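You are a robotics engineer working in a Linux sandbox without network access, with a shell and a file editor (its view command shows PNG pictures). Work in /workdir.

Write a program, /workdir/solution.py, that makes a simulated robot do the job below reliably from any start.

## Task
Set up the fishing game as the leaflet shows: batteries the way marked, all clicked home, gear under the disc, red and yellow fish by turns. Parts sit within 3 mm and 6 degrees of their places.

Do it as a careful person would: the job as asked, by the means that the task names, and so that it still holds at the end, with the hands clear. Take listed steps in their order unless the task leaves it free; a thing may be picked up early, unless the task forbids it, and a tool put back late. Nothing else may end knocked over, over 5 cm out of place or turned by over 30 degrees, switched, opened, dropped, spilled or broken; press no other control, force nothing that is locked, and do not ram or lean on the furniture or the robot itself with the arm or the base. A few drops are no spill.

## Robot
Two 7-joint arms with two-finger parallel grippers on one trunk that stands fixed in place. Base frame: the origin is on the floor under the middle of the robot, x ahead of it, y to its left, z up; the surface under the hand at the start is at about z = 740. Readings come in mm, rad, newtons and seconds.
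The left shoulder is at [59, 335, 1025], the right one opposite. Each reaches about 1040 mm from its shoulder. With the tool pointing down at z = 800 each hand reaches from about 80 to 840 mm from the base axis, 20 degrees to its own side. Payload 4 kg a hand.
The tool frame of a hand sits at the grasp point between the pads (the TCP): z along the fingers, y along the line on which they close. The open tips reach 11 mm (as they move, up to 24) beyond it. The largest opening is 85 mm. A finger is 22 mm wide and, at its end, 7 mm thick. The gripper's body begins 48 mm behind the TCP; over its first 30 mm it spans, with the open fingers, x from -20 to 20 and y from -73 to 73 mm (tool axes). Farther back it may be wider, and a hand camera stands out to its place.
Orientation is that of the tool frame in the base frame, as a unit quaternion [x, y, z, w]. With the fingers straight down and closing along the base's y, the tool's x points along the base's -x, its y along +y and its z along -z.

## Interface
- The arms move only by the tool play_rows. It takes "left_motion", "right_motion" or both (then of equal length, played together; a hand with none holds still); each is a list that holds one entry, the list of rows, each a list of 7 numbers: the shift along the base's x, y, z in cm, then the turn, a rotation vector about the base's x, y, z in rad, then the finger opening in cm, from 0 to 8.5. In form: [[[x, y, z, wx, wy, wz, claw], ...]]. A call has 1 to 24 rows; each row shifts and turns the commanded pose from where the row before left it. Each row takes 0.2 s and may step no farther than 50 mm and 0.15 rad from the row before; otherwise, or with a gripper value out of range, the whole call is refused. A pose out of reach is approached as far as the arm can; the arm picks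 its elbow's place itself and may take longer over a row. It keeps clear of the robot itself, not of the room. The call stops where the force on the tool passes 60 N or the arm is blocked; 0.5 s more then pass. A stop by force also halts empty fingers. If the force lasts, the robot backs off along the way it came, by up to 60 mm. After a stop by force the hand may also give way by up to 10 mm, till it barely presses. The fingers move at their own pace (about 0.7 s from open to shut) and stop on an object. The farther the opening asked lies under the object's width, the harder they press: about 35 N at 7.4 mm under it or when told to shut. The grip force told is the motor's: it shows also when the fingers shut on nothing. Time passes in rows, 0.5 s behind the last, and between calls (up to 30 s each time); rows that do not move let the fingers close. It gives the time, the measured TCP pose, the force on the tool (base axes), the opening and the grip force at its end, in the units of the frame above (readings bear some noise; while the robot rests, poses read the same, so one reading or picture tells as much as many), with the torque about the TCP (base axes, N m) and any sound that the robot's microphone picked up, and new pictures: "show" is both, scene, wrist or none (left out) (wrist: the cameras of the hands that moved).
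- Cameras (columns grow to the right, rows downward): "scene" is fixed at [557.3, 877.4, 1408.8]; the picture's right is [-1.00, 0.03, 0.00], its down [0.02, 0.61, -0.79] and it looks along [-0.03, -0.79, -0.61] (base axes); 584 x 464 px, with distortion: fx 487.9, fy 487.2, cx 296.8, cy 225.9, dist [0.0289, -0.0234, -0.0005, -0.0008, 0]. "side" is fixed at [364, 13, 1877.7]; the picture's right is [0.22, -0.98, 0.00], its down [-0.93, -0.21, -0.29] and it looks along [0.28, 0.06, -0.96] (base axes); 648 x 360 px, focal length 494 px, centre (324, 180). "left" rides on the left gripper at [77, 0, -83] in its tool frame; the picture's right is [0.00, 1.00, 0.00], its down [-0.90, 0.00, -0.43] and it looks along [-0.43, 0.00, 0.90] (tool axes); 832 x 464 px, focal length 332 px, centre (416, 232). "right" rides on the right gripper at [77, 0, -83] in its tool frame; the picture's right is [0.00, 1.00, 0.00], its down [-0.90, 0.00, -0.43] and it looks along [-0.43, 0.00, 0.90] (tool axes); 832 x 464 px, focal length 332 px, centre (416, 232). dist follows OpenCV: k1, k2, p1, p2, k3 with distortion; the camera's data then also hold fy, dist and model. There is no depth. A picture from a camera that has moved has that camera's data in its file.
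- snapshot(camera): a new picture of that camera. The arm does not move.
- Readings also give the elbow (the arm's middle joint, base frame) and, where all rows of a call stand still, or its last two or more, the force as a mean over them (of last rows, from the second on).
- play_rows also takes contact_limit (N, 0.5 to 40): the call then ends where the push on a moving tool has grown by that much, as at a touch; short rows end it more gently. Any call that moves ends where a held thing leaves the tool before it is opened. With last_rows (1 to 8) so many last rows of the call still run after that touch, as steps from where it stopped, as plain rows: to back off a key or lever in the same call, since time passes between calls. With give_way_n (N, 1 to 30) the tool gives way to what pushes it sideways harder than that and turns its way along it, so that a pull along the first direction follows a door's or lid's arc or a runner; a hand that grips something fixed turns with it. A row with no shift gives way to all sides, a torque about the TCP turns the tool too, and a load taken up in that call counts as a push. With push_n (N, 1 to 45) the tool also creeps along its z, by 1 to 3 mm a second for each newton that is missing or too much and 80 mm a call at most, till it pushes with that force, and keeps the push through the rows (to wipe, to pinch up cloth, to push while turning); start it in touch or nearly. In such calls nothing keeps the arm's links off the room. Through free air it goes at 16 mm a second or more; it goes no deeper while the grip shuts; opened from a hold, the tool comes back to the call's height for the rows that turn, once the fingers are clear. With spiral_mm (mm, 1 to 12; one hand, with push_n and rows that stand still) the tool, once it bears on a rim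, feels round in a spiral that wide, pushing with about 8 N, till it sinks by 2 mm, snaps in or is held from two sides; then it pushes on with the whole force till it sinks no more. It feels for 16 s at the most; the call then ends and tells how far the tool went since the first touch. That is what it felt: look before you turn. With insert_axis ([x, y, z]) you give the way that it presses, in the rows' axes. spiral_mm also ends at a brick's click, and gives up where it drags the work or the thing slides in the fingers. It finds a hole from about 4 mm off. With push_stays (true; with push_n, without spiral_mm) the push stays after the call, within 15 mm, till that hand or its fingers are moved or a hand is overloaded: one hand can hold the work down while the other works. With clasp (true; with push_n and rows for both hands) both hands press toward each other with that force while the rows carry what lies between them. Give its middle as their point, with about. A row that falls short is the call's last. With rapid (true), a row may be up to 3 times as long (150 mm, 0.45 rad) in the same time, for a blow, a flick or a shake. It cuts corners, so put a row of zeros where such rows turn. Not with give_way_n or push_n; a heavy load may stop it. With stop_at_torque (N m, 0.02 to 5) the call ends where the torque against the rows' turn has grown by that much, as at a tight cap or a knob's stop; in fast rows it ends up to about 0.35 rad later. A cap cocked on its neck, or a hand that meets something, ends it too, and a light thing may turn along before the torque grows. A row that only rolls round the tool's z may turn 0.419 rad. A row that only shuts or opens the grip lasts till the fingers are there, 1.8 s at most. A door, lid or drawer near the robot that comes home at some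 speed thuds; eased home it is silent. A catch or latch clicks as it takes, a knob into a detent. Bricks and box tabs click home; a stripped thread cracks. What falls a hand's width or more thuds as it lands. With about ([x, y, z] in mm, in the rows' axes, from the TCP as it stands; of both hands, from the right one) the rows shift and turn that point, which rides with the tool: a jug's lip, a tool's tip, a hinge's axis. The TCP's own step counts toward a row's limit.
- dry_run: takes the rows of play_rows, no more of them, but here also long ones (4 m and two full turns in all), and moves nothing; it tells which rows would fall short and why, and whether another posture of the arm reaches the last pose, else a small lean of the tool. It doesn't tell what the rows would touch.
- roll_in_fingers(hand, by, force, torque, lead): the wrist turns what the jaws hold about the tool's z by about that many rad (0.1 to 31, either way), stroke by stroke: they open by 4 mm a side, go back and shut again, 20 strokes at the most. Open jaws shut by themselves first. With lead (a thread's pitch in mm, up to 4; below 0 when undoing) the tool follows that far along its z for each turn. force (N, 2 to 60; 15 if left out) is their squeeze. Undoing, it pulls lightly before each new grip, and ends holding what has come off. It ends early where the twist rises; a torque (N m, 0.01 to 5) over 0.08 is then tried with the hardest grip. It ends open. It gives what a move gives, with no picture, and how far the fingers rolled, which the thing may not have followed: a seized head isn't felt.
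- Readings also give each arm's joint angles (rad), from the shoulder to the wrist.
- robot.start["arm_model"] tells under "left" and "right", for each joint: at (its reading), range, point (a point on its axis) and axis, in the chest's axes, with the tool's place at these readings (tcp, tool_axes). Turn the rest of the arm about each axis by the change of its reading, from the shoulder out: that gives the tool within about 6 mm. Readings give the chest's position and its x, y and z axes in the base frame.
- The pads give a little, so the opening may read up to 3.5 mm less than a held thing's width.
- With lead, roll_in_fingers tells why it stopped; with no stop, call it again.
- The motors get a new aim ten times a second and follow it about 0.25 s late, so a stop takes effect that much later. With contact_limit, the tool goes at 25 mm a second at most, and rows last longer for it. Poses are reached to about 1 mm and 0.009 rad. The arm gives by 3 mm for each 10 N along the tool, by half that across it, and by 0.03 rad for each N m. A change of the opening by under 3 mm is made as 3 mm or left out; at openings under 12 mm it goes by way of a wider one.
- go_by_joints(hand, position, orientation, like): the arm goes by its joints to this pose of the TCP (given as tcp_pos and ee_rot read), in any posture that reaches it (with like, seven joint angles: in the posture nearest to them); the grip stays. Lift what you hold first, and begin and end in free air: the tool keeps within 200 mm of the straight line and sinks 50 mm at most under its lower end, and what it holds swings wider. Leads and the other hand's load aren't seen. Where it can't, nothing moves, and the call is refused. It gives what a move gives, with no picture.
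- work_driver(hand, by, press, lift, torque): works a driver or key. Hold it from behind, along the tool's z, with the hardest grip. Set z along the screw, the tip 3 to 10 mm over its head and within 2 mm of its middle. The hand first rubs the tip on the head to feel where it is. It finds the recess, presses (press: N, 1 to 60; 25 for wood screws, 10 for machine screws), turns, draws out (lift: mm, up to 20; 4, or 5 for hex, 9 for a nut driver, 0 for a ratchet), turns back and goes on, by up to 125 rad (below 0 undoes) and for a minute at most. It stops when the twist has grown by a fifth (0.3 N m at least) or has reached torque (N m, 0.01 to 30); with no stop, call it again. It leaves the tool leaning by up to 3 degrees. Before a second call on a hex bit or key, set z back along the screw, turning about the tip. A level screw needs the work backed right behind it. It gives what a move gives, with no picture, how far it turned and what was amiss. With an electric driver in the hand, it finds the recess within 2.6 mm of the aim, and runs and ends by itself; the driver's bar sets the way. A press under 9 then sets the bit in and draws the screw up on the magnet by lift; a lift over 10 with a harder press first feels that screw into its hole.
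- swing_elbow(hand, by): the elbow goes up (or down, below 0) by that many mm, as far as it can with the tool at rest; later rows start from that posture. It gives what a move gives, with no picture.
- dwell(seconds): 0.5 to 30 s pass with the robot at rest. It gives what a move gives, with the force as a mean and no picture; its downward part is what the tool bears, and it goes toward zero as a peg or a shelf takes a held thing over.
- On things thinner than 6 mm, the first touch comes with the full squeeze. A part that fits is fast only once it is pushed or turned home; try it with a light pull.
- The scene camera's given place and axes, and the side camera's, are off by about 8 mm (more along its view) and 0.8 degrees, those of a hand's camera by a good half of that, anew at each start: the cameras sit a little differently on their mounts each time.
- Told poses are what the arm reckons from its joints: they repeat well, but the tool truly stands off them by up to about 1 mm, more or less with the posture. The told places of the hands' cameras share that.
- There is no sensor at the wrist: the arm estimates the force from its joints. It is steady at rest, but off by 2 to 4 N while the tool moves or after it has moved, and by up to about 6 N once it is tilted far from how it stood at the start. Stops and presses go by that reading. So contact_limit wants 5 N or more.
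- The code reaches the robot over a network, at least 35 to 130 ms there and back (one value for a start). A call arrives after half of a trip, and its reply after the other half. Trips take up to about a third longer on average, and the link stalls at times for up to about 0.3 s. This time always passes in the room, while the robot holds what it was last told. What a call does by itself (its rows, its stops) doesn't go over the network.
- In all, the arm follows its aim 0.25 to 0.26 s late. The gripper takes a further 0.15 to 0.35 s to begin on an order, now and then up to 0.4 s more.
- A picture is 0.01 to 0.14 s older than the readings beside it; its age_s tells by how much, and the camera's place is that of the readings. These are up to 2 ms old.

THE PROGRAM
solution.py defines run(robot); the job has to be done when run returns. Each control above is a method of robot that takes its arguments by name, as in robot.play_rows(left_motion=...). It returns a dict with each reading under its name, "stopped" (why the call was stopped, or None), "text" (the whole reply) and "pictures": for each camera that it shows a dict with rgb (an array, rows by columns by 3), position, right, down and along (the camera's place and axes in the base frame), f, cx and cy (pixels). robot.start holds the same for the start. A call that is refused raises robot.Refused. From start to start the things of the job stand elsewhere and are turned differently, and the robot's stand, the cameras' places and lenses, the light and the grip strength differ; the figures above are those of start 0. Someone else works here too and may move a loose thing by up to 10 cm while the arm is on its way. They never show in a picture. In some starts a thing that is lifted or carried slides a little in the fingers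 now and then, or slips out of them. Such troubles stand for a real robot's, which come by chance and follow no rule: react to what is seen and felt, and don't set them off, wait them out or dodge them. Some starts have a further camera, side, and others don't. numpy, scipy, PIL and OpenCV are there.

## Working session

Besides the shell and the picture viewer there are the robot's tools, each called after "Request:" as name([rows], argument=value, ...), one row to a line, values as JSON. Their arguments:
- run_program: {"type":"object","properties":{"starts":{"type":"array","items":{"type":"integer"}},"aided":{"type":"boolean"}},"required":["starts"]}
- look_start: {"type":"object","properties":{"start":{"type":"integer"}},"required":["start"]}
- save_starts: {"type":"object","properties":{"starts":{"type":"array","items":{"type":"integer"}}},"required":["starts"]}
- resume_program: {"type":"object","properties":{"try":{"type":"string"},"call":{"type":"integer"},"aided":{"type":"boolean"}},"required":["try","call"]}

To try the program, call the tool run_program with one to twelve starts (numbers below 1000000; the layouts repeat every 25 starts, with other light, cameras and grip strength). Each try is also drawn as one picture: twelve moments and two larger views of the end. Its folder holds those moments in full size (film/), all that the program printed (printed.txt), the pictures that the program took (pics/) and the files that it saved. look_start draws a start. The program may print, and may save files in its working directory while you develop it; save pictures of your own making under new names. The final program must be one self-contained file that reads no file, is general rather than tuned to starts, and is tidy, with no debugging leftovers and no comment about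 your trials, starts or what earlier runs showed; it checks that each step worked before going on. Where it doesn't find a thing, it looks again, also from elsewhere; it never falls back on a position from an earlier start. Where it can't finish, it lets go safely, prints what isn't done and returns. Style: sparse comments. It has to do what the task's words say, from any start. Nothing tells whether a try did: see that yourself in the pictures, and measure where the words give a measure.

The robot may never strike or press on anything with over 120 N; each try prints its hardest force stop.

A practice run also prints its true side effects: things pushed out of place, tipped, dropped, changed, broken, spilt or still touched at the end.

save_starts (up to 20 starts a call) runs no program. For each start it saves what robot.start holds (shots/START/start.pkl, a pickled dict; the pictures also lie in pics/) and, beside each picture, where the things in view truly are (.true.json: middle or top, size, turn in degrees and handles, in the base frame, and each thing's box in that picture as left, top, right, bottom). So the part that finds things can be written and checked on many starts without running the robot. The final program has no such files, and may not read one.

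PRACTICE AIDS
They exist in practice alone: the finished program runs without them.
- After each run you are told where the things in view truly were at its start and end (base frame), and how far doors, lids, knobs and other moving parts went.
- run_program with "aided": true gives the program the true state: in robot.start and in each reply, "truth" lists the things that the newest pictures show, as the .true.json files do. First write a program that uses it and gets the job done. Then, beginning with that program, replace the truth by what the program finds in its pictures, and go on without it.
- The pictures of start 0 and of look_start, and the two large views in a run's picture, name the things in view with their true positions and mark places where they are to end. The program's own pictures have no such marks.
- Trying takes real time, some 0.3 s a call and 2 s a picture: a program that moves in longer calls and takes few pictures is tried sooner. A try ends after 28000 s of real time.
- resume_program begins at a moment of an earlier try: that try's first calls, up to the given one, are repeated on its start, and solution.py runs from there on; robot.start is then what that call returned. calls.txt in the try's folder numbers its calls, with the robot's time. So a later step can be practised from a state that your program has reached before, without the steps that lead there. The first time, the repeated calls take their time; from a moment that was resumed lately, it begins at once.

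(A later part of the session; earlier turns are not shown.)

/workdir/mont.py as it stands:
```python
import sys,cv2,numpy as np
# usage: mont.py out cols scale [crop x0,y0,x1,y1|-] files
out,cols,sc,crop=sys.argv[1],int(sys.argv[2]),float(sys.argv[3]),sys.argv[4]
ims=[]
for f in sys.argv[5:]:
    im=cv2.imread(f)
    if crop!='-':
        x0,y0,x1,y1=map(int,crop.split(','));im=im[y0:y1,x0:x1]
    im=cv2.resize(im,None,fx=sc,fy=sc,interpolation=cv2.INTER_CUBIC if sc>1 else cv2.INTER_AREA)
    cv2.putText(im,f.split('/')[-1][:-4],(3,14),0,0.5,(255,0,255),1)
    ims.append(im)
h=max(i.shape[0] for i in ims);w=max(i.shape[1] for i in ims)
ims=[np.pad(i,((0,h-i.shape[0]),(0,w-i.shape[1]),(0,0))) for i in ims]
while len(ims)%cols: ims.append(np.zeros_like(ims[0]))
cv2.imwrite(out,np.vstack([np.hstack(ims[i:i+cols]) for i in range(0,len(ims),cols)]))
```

```bash
cd /workdir; grep -E "cmd|reach" runs/004_start4/printed.txt | cut -c1-220 | head -40; f=(runs/004_start4/pics/*_right.png); echo ${#f[@]}; python3 mont.py tmp/a.png 2 1.15 - ${f[@]:1:6}
```

```text
left cmd [ 400.  450. 1020.] got [400.5, 449.6, 1020.5] [0.0, 1.0, -0.003, 0.001] F [0.4, -1.4, 1.3] w 85.2 0.0 None 3.0 [-1.258, 0.394, -1.248, 1.745, 0.384, 1.285, 3.063]
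right cmd [545.3 -75.8 912.3] got [544.8, -75.3, 911.1] [-0.061, 0.974, -0.015, -0.218] F [1.6, -1.4, 0.5] w 85.2 0.1 None 4.9 [0.19, 1.162, -0.918, 0.663, 0.571, 1.906, 2.527]
right hand out of reach, approached as far as the arm can: row 3 (row 3: joint 6 at its end (1 is at the shoulder); short by 44.0 mm and 0.0 rad)
right cmd [630.5 -65.4 812.3] got [601.8, -69.0, 845.2] [-0.061, 0.974, -0.014, -0.217] F [0.3, 0.9, -0.7] w 85.2 0.0 None 7.5 [0.363, 1.415, -0.822, 0.103, 0.663, 2.07, 2.786]
right cmd [605.4 -68.4 821.5] got [606.3, -68.6, 821.7] [-0.059, 0.998, -0.001, 0.001] F [-1.5, -0.3, 0.9] w 85.2 0.1 None 10.3 [0.103, 1.051, -0.801, 1.157, 0.733, 1.211, 2.375]
right cmd [555.8 -74.5 842.3] got [556.2, -74.6, 842.9] [-0.059, 0.975, -0.011, -0.213] F [1.4, 1.9, 2.1] w 85.2 0.0 None 12.9 [0.187, 1.227, -0.829, 0.714, 0.543, 1.766, 2.56]
right cmd [534.2 -77.2 809.5] got [535.0, -77.2, 810.5] [-0.06, 0.995, -0.007, -0.085] F [1.5, -2.0, 0.8] w 85.2 0.1 None 15.1 [0.045, 1.094, -0.935, 1.248, 0.737, 1.321, 2.302]
right cmd [499.7 -81.4 866.6] got [499.4, -82.3, 867.8] [-0.06, 0.998, 0.002, 0.004] F [0.0, -1.9, 0.4] w 85.2 0.1 None 17.4 [-0.023, 0.862, -0.976, 1.552, 0.768, 1.138, 2.14]
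right cmd [511.3 -66.6 866.6] got [512.2, -67.6, 866.9] [0.665, 0.747, -0.002, 0.003] F [-0.3, 0.2, 1.4] w 85.2 0.0 None 21.6 [0.202, 0.756, -0.571, 1.477, 0.45, 1.044, 0.808]
right cmd [514.4 -92.2 812.4] got [515.7, -92.6, 812.9] [0.663, 0.748, -0.002, 0.002] F [1.5, -1.3, 0.6] w 84.8 0.1 None 23.7 [0.157, 0.822, -0.553, 1.562, 0.517, 0.909, 0.798]
right cmd [507.  -31.2 855.7] got [507.7, -31.6, 855.8] [0.652, 0.738, -0.114, 0.131] F [2.9, -0.4, 1.2] w 85.2 0.0 None 26.2 [0.548, 0.902, -0.414, 1.211, 0.593, 1.372, 0.634]
right cmd [593.1 -35.  841.6] got [594.6, -36.4, 841.8] [0.652, 0.738, -0.116, 0.13] F [1.9, -0.3, 1.0] w 85.2 0.0 None 28.4 [0.515, 1.068, -0.379, 0.874, 0.614, 1.484, 0.82]
right cmd [597.8 -73.3 830.5] got [599.0, -73.8, 831.2] [0.662, 0.749, -0.001, 0.002] F [-1.0, -1.0, 0.2] w 85.2 0.1 None 30.8 [0.194, 0.944, -0.538, 1.194, 0.482, 1.126, 0.944]
right cmd [602.  -68.8 848.6] got [602.4, -69.1, 849.3] [0.998, 0.059, -0.002, 0.002] F [1.3, -0.7, -1.9] w 85.2 0.0 None 35.0 [0.363, 0.88, -0.18, 1.154, 0.155, 1.127, -0.428]
right hand out of reach, approached as far as the arm can: row 3 (row 3: the arm is stretched; short by 13.0 mm and 0.087 rad)
right cmd [653.  -62.6 862.7] got [641.4, -65.1, 859.3] [0.989, 0.059, -0.138, 0.009] F [0.6, 0.0, 2.7] w 85.2 0.1 None 37.9 [0.382, 1.318, -0.127, 0.173, 0.044, 1.918, -0.302]
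right cmd [ 600. -200. 1000.] got [599.2, -199.1, 1000.7] [-0.002, 1.0, 0.003, -0.002] F [0.0, 1.1, -0.2] w 85.2 0.2 None 44.0 [-0.093, 0.719, -0.693, 1.107, 0.429, 1.454, 2.625]
right cmd [ 558.7 -274.   927. ] got [558.1, -272.5, 928.1] [-0.003, 0.966, 0.001, 0.258] F [1.4, 0.4, 2.8] w 85.2 0.2 None 45.6 [-0.494, 0.471, -0.881, 2.04, 1.147, 0.518, 1.955]
right cmd [ 600. -200. 1050.] got [598.7, -198.2, 1050.0] [0.706, 0.708, 0.003, -0.001] F [0.7, -2.9, -0.5] w 85.2 0.0 None 49.9 [-0.058, 0.688, -0.67, 0.984, 0.401, 1.581, 1.089]
right cmd [ 640. -168.  944.] got [639.3, -167.3, 945.1] [0.682, 0.684, -0.182, 0.183] F [1.5, 0.1, 1.2] w 85.2 0.1 None 52.0 [0.379, 1.011, -0.396, 0.73, 0.757, 1.758, 0.946]
right cmd [ 600. -300. 1050.] got [599.6, -298.7, 1050.0] [-0.001, 1.0, 0.003, -0.003] F [1.2, -0.9, 1.3] w 85.2 0.0 None 56.2 [-0.367, 0.744, -0.991, 1.035, 0.595, 1.63, 2.705]
right cmd [ 645. -420. 1000.] got [645.0, -418.1, 999.7] [0.704, 0.71, 0.001, -0.002] F [1.9, -1.4, 3.5] w 85.2 0.0 None 59.9 [-0.398, 0.799, -0.621, 0.922, 0.426, 1.529, 1.496]
right cmd [ 645.  -432.4  922.3] got [644.9, -431.0, 922.4] [0.69, 0.689, 0.158, -0.153] F [-1.5, -2.2, 0.8] w 85.2 0.1 None 61.4 [-0.672, 1.011, -0.796, 0.949, 0.213, 1.424, 1.682]
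right hand out of reach, approached as far as the arm can: row 8 (row 8: joint 6 at its end (1 is at the shoulder); short by 3.0 mm and 0.14 rad)
right cmd [ 645.  -353.6  922.3] got [643.4, -406.7, 921.8] [0.295, 0.931, 0.067, -0.205] F [-1.1, 0.8, 0.3] w 85.2 0.0 None 65.5 [-0.25, 1.216, -0.258, 0.274, 0.04, 2.049, 2.651]
right hand out of reach, approached as far as the arm can: row 2 (row 2: joint 6 at its end (1 is at the shoulder); short by 8.0 mm and 0.14 rad)
right cmd [ 645.  -352.6  802.3] got [641.6, -402.5, 912.9] [0.23, 0.949, 0.054, -0.208] F [1.9, -1.0, 0.8] w 85.2 0.1 None 67.6 [-0.22, 1.232, -0.25, 0.262, 0.079, 2.061, 2.775]
right hand out of reach, approached as far as the arm can: row 6 (row 6: joint 6, 7 at its end (1 is at the shoulder); short by 5.0 mm and 0.105 rad)
right cmd [ 645.  -377.8  811.5] got [641.6, -393.6, 876.7] [-0.128, 0.98, 0.039, -0.146] F [1.3, -0.6, 1.1] w 85.2 0.1 None 71.3 [-0.379, 1.401, -1.688, 0.66, 1.419, 2.049, 3.063]
right hand out of reach, approached as far as the arm can: row 1 (row 1: joint 6, 7 at its end (1 is at the shoulder); short by 9.0 mm and 0.105 rad)
right cmd [ 614.  -478.1  820.5] got [639.8, -394.9, 875.8] [-0.137, 0.98, 0.038, -0.142] F [0.9, -0.2, -0.1] w 85.2 0.0 None 73.2 [-0.393, 1.401, -1.688, 0.693, 1.414, 2.04, 3.063]
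right hand out of reach, approached as far as the arm can: row 1 (row 1: joint 6, 7 at its end (1 is at the shoulder); short by 13.0 mm and 0.105 rad)
right cmd [ 536.  -514.1  830.5] got [636.7, -396.3, 874.4] [-0.146, 0.979, 0.037, -0.138] F [1.7, 0.4, 0.6] w 85.2 0.1 None 75.2 [-0.408, 1.417, -1.735, 0.733, 1.45, 2.049, 3.056]
right hand out of reach, approached as far as the arm can: row 1 (row 1: joint 6, 7 at its end (1 is at the shoulder); short by 9.0 mm and 0.07 rad)
right cmd [ 536.  -549.9  823. ] got [630.4, -402.4, 871.8] [-0.174, 0.976, 0.042, -0.121] F [1.6, 0.4, 1.0] w 85.2 0.0 None 77.1 [-0.459, 1.445, -1.808, 0.831, 1.491, 2.049, 3.061]
right hand out of reach, approached as far as the arm can: row 1 (row 1: joint 6, 7 at its end (1 is at the shoulder); short by 6.0 mm and 0.14 rad)
right cmd [ 570.7 -518.   841.6] got [628.9, -402.3, 871.6] [-0.178, 0.976, 0.041, -0.122] F [3.3, 0.0, 0.8] w 85.2 0.0 None 79.0 [-0.463, 1.445, -1.808, 0.84, 1.487, 2.051, 3.065]
left cmd [496.3 170.  837.3] got [496.5, 168.9, 836.8] [-0.001, 0.976, 0.001, -0.219] F [-1.6, -1.1, 1.4] w 85.2 0.1 None 82.4 [-0.106, 1.065, -0.852, 1.237, 0.49, 1.504, 2.438]
left cmd [421.2 170.  853.6] got [421.2, 170.0, 853.5] [0.002, 0.985, 0.001, 0.174] F [0.2, 2.0, 0.4] w 85.2 0.0 None 85.5 [0.182, 0.408, -0.48, 2.26, 1.087, 0.433, 1.557]
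left cmd [416.2 310.  853.6] got [416.3, 309.9, 853.7] [0.0, 0.985, 0.0, 0.175] F [0.2, -2.3, 0.7] w 85.2 0.1 None 88.3 [-0.298, 0.321, -0.456, 2.409, 1.114, 0.199, 1.955]
24
```

View /workdir/tmp/a.png

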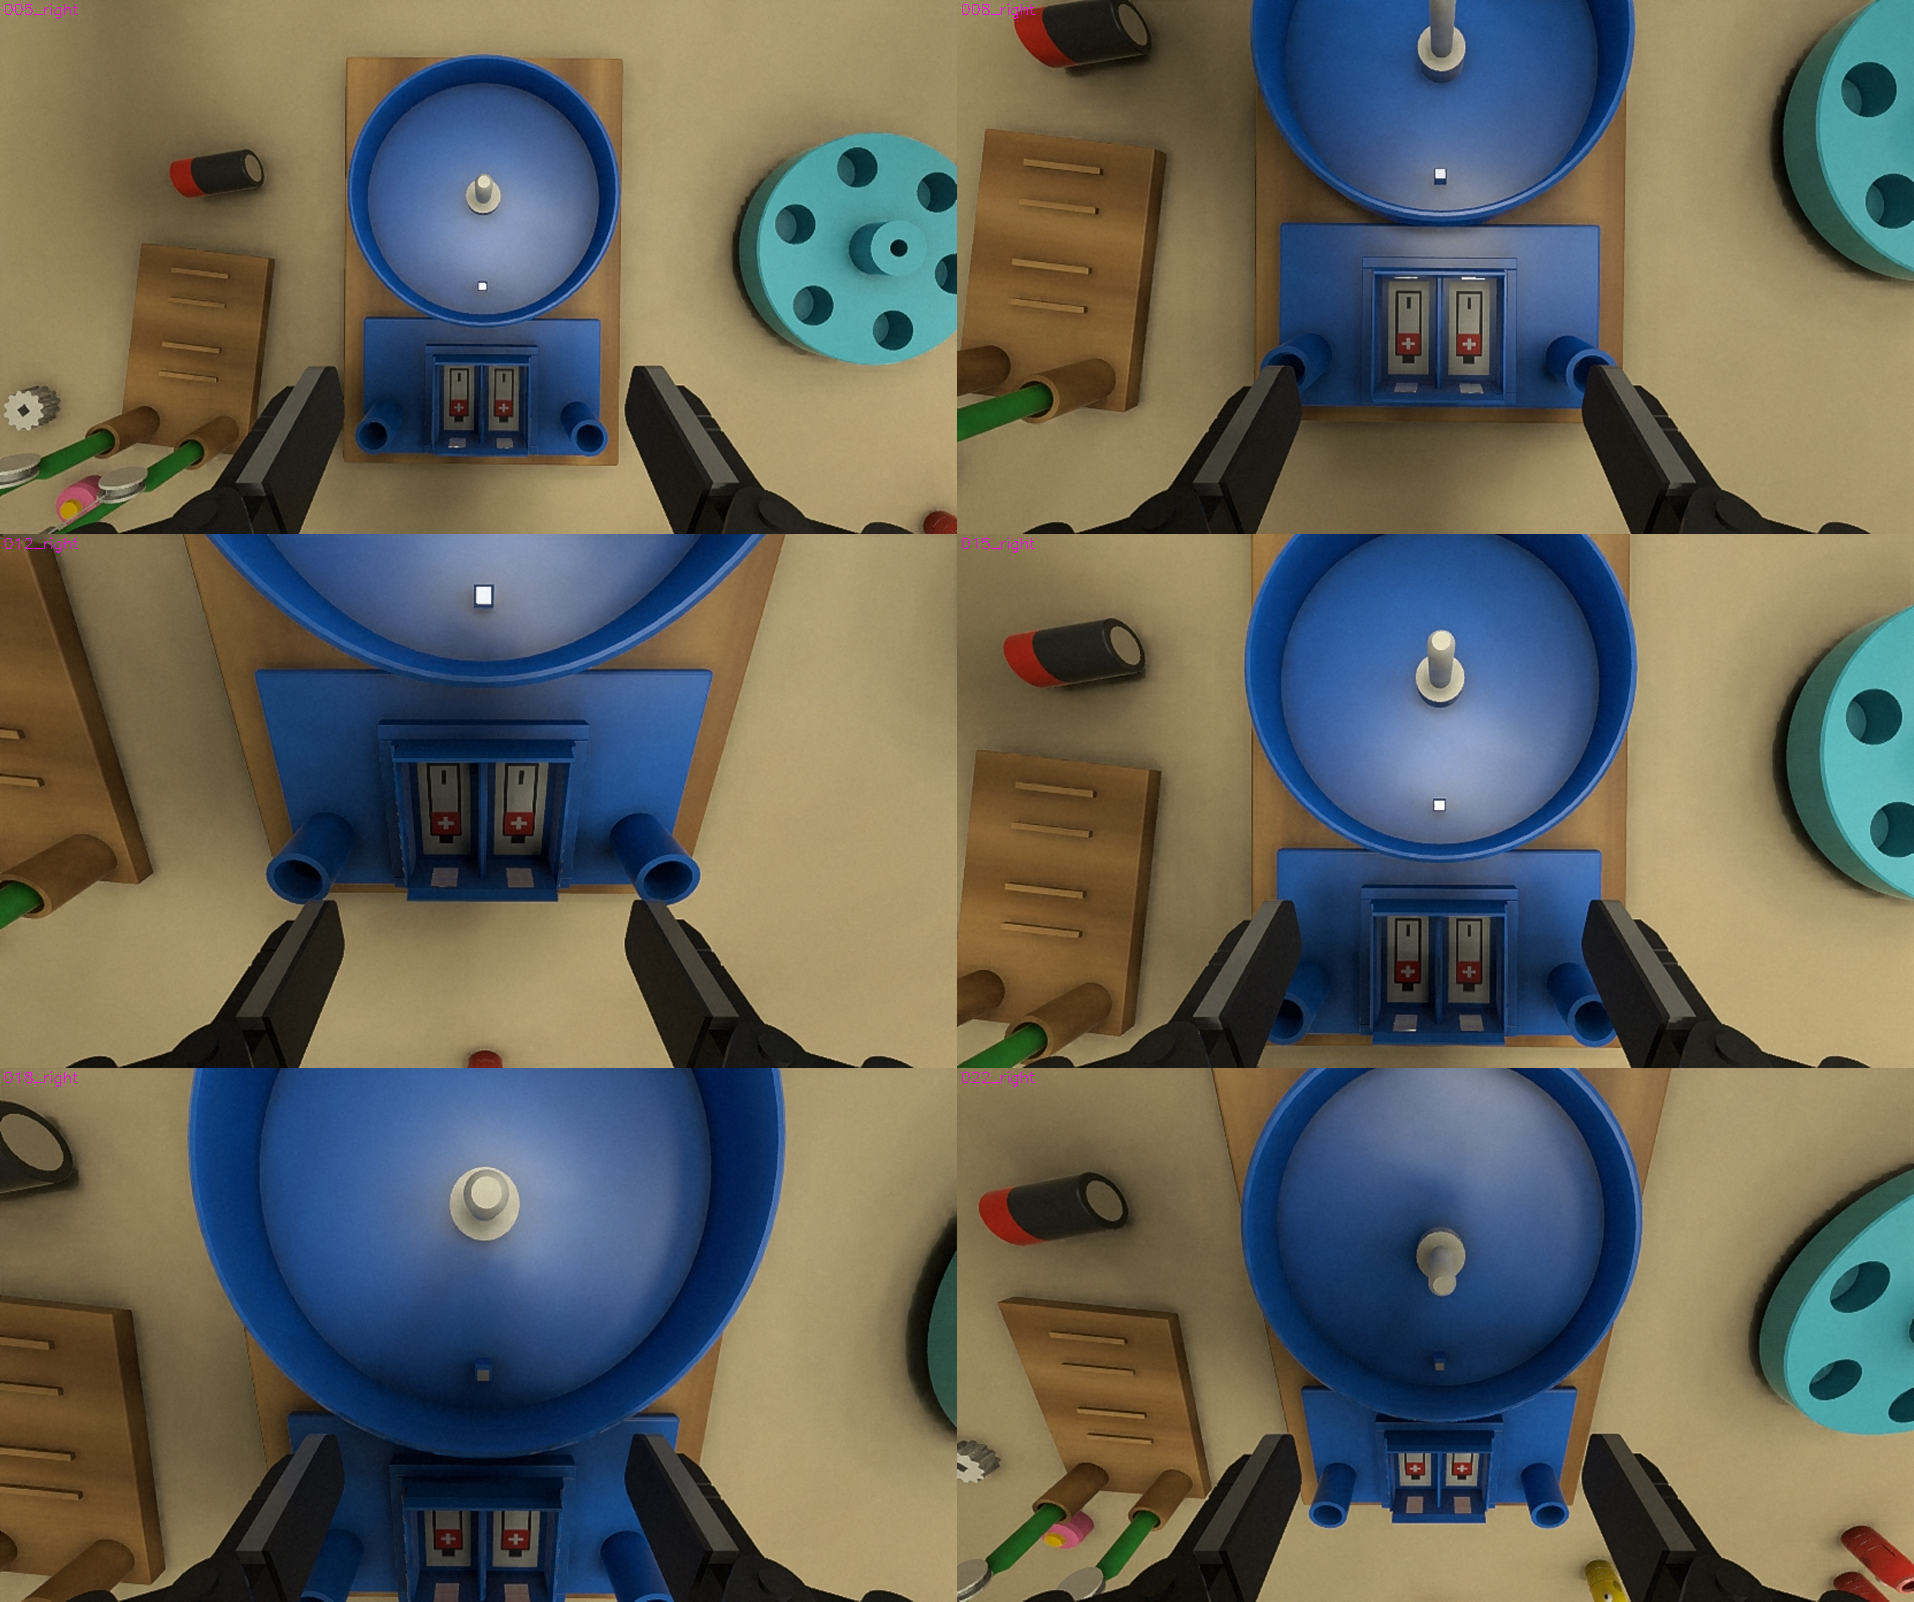

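```bash
cd /workdir; f=(runs/004_start4/pics/*_right.png); g=(runs/004_start4/pics/*_left.png); python3 mont.py tmp/a.png 2 1.15 - ${f[9]} ${f[10]} ${f[11]} ${f[13]} ${f[14]} ${f[15]}; python3 mont.py tmp/b.png 2 1.15 - ${f[16]} ${f[18]} ${g[1]} ${g[2]} ${g[4]} ${g[5]}
```

```text
(no output)
```

View /workdir/tmp/a.png

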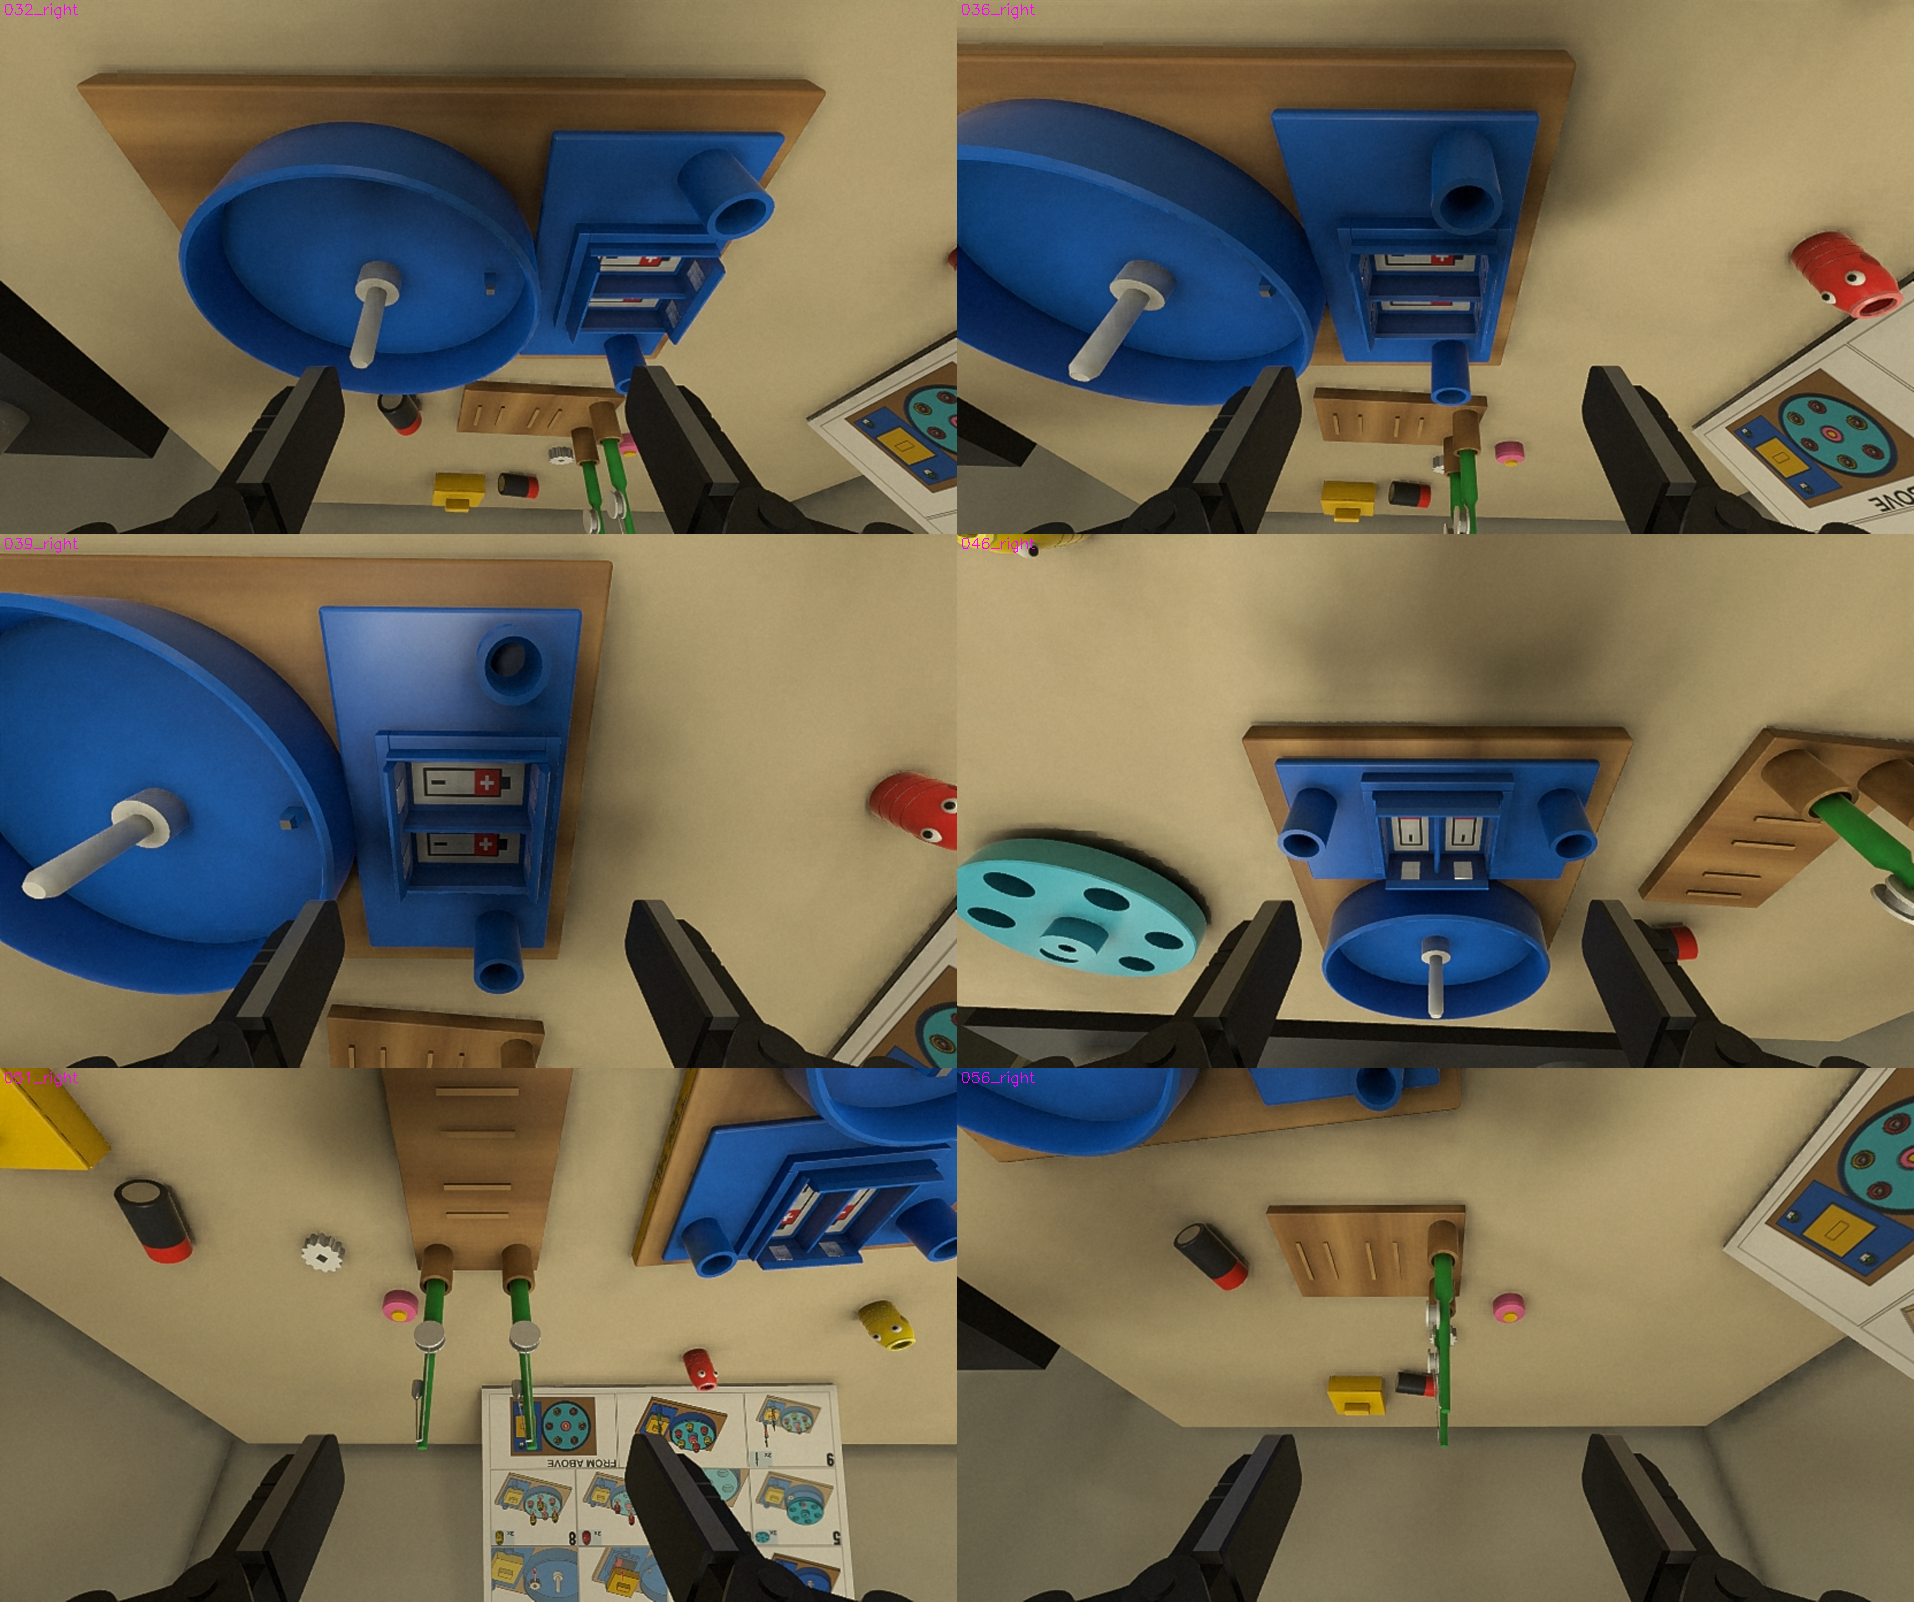

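View /workdir/tmp/b.png

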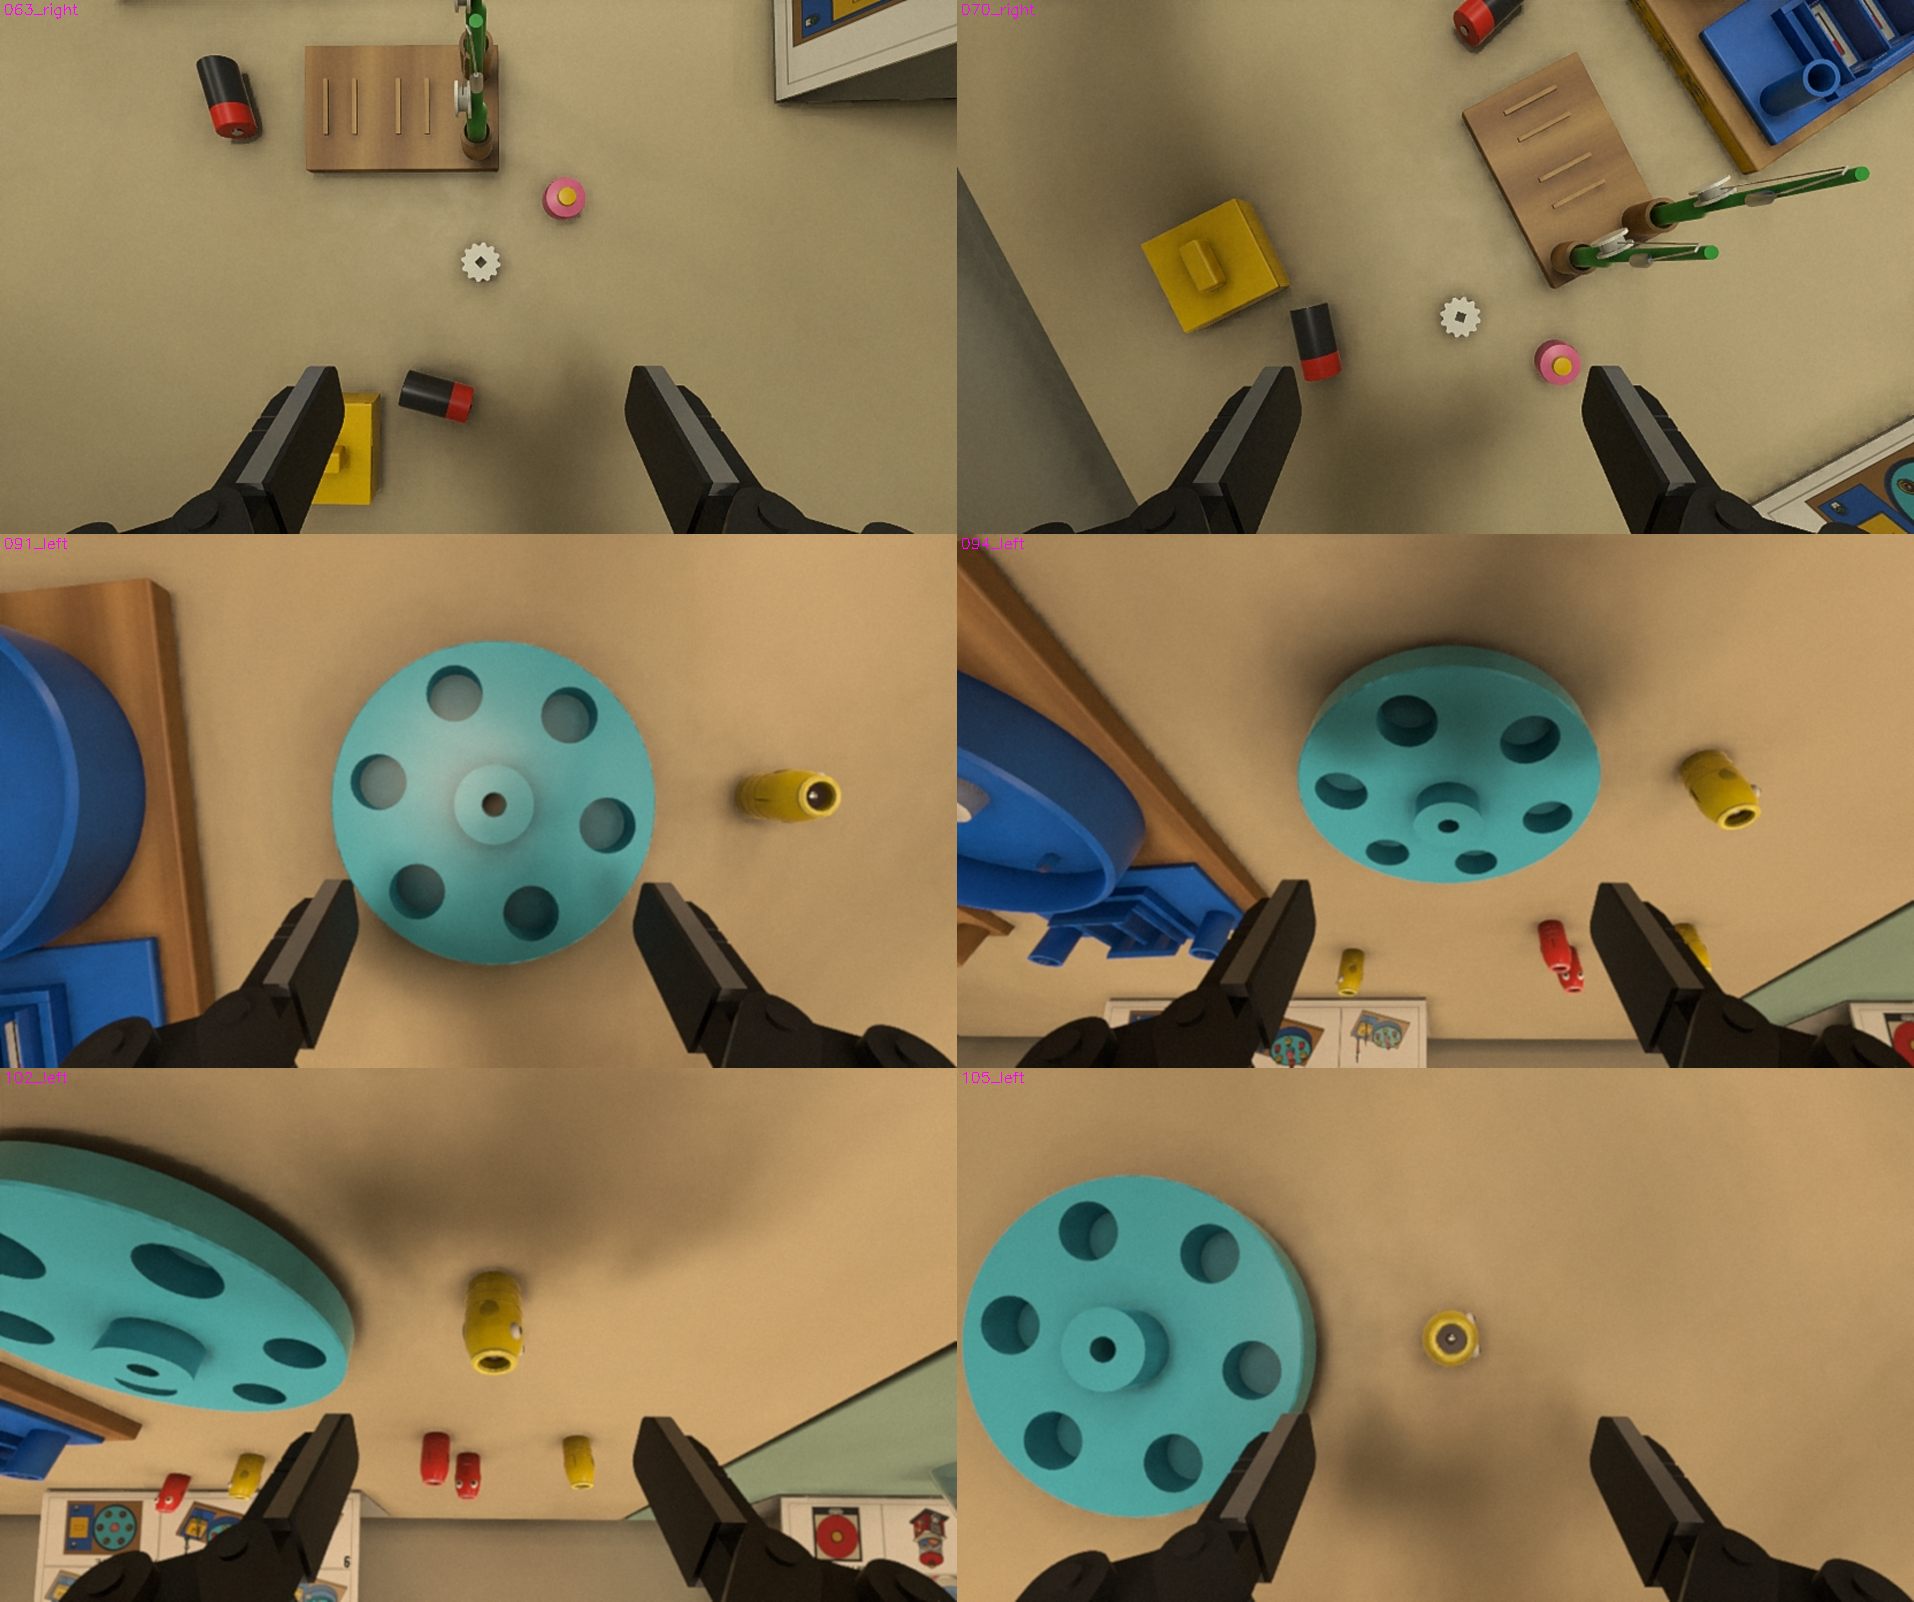

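```bash
cd /workdir; cat > dev/lib1.py <<'E'
import numpy as np, cv2, pickle, time
from scipy.spatial.transform import Rotation as Rot
DOWN=np.diag([-1.,1,-1])
def Rz(a): return Rot.from_euler('z',a,degrees=True).as_matrix()
def ori(yaw,pitch=0,roll=0): return Rot.from_euler('ZYX',[yaw,-pitch,roll],degrees=True).as_matrix()@DOWN
LOG=[]
class Arm:
    def __init__(s,robot,name):
        s.r=robot;s.n=name;s.a=np.zeros(3);s.w=85;s.read(robot.start)
    def read(s,o):
        s.p=np.array(o[s.n+'_tcp_pos']);s.R=Rot.from_quat(o[s.n+'_ee_rot']).as_matrix();s.last=o
        a=Rot.from_matrix(s.R@DOWN).as_euler('ZYX',degrees=True)*[1,-1,1]
        a[0]+=360*np.round((s.a[0]-a[0])/360);s.a=a
    def say(s,tag):
        o=s.last
        extra=[l for l in o['text'].split('\n') if not l.startswith(('left_','right_','chest','time_s')) and 'joints allow' not in l]
        print(s.n,tag,'got',s.p,s.a.round(2),'F',o[s.n+'_contact_force'],'w',o[s.n+'_width'],o[s.n+'_gripper_force'],o['stopped'],o['time_s'],extra)
    def go(s,p=None,a=None,w=None,step=45,n=None,hold=0,**kw):
        p=s.p if p is None else np.array(p,float);a=s.a if a is None else np.array((list(a)+[0,0])[:3],float);w=s.w if w is None else w
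        n=n or max(1,int(np.ceil(np.linalg.norm(p-s.p)/step)),int(np.ceil(np.abs(a-s.a).sum()/8)))
        Rs=[ori(*(s.a+(a-s.a)*i/n)) for i in range(n+1)]
        rows=[[*((p-s.p)/n/10),*Rot.from_matrix(Rs[i+1]@Rs[i].T).as_rotvec(),w/10] for i in range(n)]+[[0]*6+[w/10]]*hold
        rows=[[float(x) for x in r] for r in rows]
        for i in range(0,len(rows),24):
            o=s.r.play_rows(**{s.n+'_motion':[rows[i:i+24]]},**kw)
        s.a=a;s.w=w;s.read(o);s.say(f'cmd {p.round(1)} {a.round(1)}')
        return o
    def rel(s,d,n=1,**kw):
        o=s.r.play_rows(**{s.n+'_motion':[[[d[0]/10/n,d[1]/10/n,d[2]/10/n,0,0,0,s.w/10]]*n]},**kw);s.read(o);s.say(f'rel {d}');return o
    def dwell(s,t):
        s.read(s.r.dwell(seconds=t));s.say('dwell')
    def snap(s,tag=''):
        o=s.r.snapshot(camera=s.n)
        LOG.append(dict(tag=tag,arm=s.n,pic=o['pictures'][s.n],p=s.p,R=s.R,w=s.last[s.n+'_width'],truth=o.get('truth'),last={k:v for k,v in s.last.items() if k not in('pictures','truth')}))
    def lookat(s,target,dist,yaw,pitch,tag=''):
        R=ori(yaw,pitch);al=R@np.array([-0.43,0,0.903])
        cam=np.array(target,float)-al*dist
        s.go(cam-R@np.array([77,0,-83.]),(yaw,pitch),hold=3);s.snap(tag)
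E
cat dev/lib1.py > solution.py; cat >> solution.py <<'E'
def run(robot):
    L=Arm(robot,'left');R=Arm(robot,'right')
    L.go([400,450,1020],[-90])
    R.go([500,-150,950],[-120])
    for i in range(4): R.dwell(0.5)
    R.dwell(3)
    for d in ([0,0,0],[.3,0,0],[.3,0,0],[.3,0,0],[-.3,0,0],[-.3,0,0],[0,1,0],[0,-1,0],[0,0,-1],[0,0,-20],[0,0,0],[0,0,0],[0,0,20],[0,0,0],[0,0,0]): R.rel(d)
    t=time.time();o=robot.dry_run(right_motion=[[[10,0,-10,0,0,1.,8.5],[30,0,0,0,0,0,8.5],[-30,0,0,0,0,0,8.5]]]);print({k:v for k,v in o.items() if k!='truth'},time.time()-t)
    o=robot.dry_run(right_motion=[[[10,0,-10,0,0,-3.5,8.5]]]);print({k:v for k,v in o.items() if k!='truth'})
    o=robot.dry_run(right_motion=[[[10,0,-10,0,0,3.5,8.5]]]);print({k:v for k,v in o.items() if k!='truth'})
    B=np.array([503,-81,0.]);u=Rz(7)
    P=lambda x,y,z:B+u@np.array([x,y,z])
    for yaw in (7,-53,-113,-173,-233,-283):
        R.lookat(P(10,0,760),230,yaw,0,'base')
        R.lookat(P(90,0,760),180,yaw,0,'base')
        R.lookat(P(60,0,770),215,yaw,15 if yaw in(-173,-113) else 32,'base')
    R.go([400,-350,950],[-200])
    for w in (85,60,40,26,14,0):
        R.go(w=w,hold=4);R.snap('fing')
    R.go(w=85)
    R.go([450,-60,1000],[-180])
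    L.go([450,150,1050],[-90,60],hold=3);L.snap('hand')
    R.go([450,-60,1000],[-90],hold=3);L.last=R.last;L.snap('hand')
    R.go(w=30,hold=5);L.last=R.last;L.snap('hand')
    R.go([450,-60,1000],[-270],hold=3);L.last=R.last;L.snap('hand')
    pickle.dump(LOG,open('log.pkl','wb'))
E
```

```text
(no output)
```

Request:
run_program(starts=[4], aided=true)

```text
start 4: the program ran to its end; ended at 108 s after 85 calls; force stops 0; side effects: none; picture: runs/005_start4/film.png
truly, at the start (base frame, mm): fishing game base middle [503.0, -81.0, 776.0], turned 7.0 degrees; drive gear middle [645.0, -386.0, 745.0], turned -136.0 degrees; pond disc middle [463.0, 170.0, 760.0], turned -100.0 degrees; red toy fish middle [792.0, -44.0, 760.0], turned -91.0 degrees; yellow toy fish middle [715.0, 79.0, 760.0], turned -21.0 degrees; red toy fish middle [651.0, 269.0, 760.0], turned 109.0 degrees; yellow toy fish middle [458.0, 310.0, 760.0], turned -170.0 degrees; red toy fish middle [705.0, 295.0, 760.0], turned -85.0 degrees; yellow toy fish middle [656.0, 390.0, 760.0], turned 119.0 degrees; toy fishing rod middle [640.0, -246.0, 820.0], turned -90.0 degrees; toy fishing rod middle [640.0, -302.0, 820.0], turned -90.0 degrees; round battery middle [465.0, -269.0, 753.0], turned -74.0 degrees; round battery middle [614.0, -482.0, 753.0], turned -16.0 degrees; battery cover middle [536.0, -518.0, 758.0], turned -1.0 degrees; hub cap middle [706.0, -340.0, 749.0], turned -92.0 degrees; parts holder middle [589.0, -274.0, 760.0], turned -90.0 degrees
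truly, at the end (base frame, mm): fishing game base middle [503.0, -81.0, 776.0], turned 7.0 degrees; drive gear middle [645.0, -386.0, 745.0], turned -136.0 degrees; pond disc middle [463.0, 170.0, 760.0], turned -100.0 degrees; red toy fish middle [792.0, -44.0, 760.0], turned -91.0 degrees; yellow toy fish middle [715.0, 79.0, 760.0], turned -21.0 degrees; red toy fish middle [651.0, 269.0, 760.0], turned 109.0 degrees; yellow toy fish middle [458.0, 310.0, 760.0], turned -170.0 degrees; red toy fish middle [705.0, 295.0, 760.0], turned -85.0 degrees; yellow toy fish middle [656.0, 390.0, 760.0], turned 119.0 degrees; toy fishing rod middle [640.0, -246.0, 820.0], turned -90.0 degrees; toy fishing rod middle [640.0, -302.0, 820.0], turned -90.0 degrees; round battery middle [465.0, -269.0, 753.0], turned -74.0 degrees; round battery middle [614.0, -482.0, 753.0], turned -16.0 degrees; battery cover middle [536.0, -518.0, 758.0], turned -1.0 degrees; hub cap middle [706.0, -340.0, 749.0], turned -92.0 degrees; parts holder middle [589.0, -274.0, 760.0], turned -90.0 degrees
t [591.6 -70.7 839.8] [-2.8266e+02  2.3000e-01  1.1000e-01] F [0.4, -0.7, 1.9] w 85.2 0.2 None 70.1 []
right cmd [ 546.4 -143.8  856.1] [-283.   32.    0.] got [ 546.9 -143.9  857.1] [-2.8308e+02  3.2200e+01  2.3000e-01] F [0.2, -0.2, 1.0] w 85.2 0.1 None 72.4 []
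right cmd [ 400. -350.  950.] [-200.    0.    0.] got [ 400.1 -349.7  949.8] [-1.9981e+02 -2.3000e-01 -4.0000e-02] F [-0.2, -0.7, 0.5] w 85.2 0.2 None 76.0 []
right cmd [ 400.1 -349.7  949.8] [-199.8   -0.2   -0. ] got [ 400.3 -349.3  949.8] [-2.0004e+02 -9.0000e-02 -1.3000e-01] F [-0.5, 0.2, 0.3] w 85.2 0.1 None 77.6 []
right cmd [ 400.3 -349.3  949.8] [-2.e+02 -1.e-01 -1.e-01] got [ 400.3 -349.3  949.8] [-2.0004e+02 -9.0000e-02 -1.3000e-01] F [-0.7, 0.0, 0.3] w 60.4 0.2 None 79.7 []
right cmd [ 400.3 -349.3  949.8] [-2.e+02 -1.e-01 -1.e-01] got [ 400.3 -349.3  949.8] [-2.0004e+02 -9.0000e-02 -1.3000e-01] F [-0.7, 0.0, 0.2] w 40.4 0.0 None 82.0 []
right cmd [ 400.3 -349.3  949.8] [-2.e+02 -1.e-01 -1.e-01] got [ 400.3 -349.3  949.8] [-2.0004e+02 -9.0000e-02 -1.3000e-01] F [-1.1, -0.3, 0.0] w 26.4 0.0 None 84.2 []
right cmd [ 400.3 -349.3  949.8] [-2.e+02 -1.e-01 -1.e-01] got [ 400.3 -349.3  949.8] [-2.0004e+02 -9.0000e-02 -1.3000e-01] F [-0.9, -0.1, 0.2] w 14.4 0.0 None 86.3 []
right cmd [ 400.3 -349.3  949.8] [-2.e+02 -1.e-01 -1.e-01] got [ 400.3 -349.3  949.8] [-2.0004e+02 -9.0000e-02 -1.3000e-01] F [-0.9, -0.1, 0.0] w 0.0 22.3 None 88.3 []
right cmd [ 400.3 -349.3  949.8] [-2.e+02 -1.e-01 -1.e-01] got [ 400.3 -349.3  949.8] [-2.0004e+02 -9.0000e-02 -1.3000e-01] F [-0.7, 0.1, 0.3] w 84.8 0.1 None 90.0 []
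right cmd [ 450.  -60. 1000.] [-180.    0.    0.] got [ 449.7  -59.8 1000.1] [-1.8011e+02 -1.1000e-01 -1.1000e-01] F [-0.2, 0.6, 0.1] w 84.8 0.0 None 92.1 []
left cmd [ 450.  150. 1050.] [-90.  60.   0.] got [ 442.3  184.6 1048. ] [-85.4  49.8   0.1] F [-0.5, 1.6, 0.0] w 85.2 0.1 None 94.7 ['left hand out of reach, approached as far as the arm can: row 10 (row 10: joint 6, 7 at its end (1 is at the shoulder); short by 17.0 mm and 0.087 rad)']
right cmd [ 450.  -60. 1000.] [-90.   0.   0.] got [449.4 -60.6 999.9] [-8.984e+01 -8.000e-02  2.400e-01] F [1.2, -0.2, 0.9] w 84.8 0.0 None 98.3 []
right cmd [449.4 -60.6 999.9] [-89.8  -0.1   0.2] got [449.4 -60.6 999.9] [-8.984e+01 -8.000e-02  2.400e-01] F [1.3, -0.4, 0.8] w 30.4 0.0 None 101.0 []
right cmd [ 450.  -60. 1000.] [-270.    0.    0.] got [ 450.   -60.  1000.4] [-2.6984e+02  3.2000e-01 -1.6000e-01] F [0.1, 0.1, -0.7] w 30.4 0.0 None 107.5 []
```

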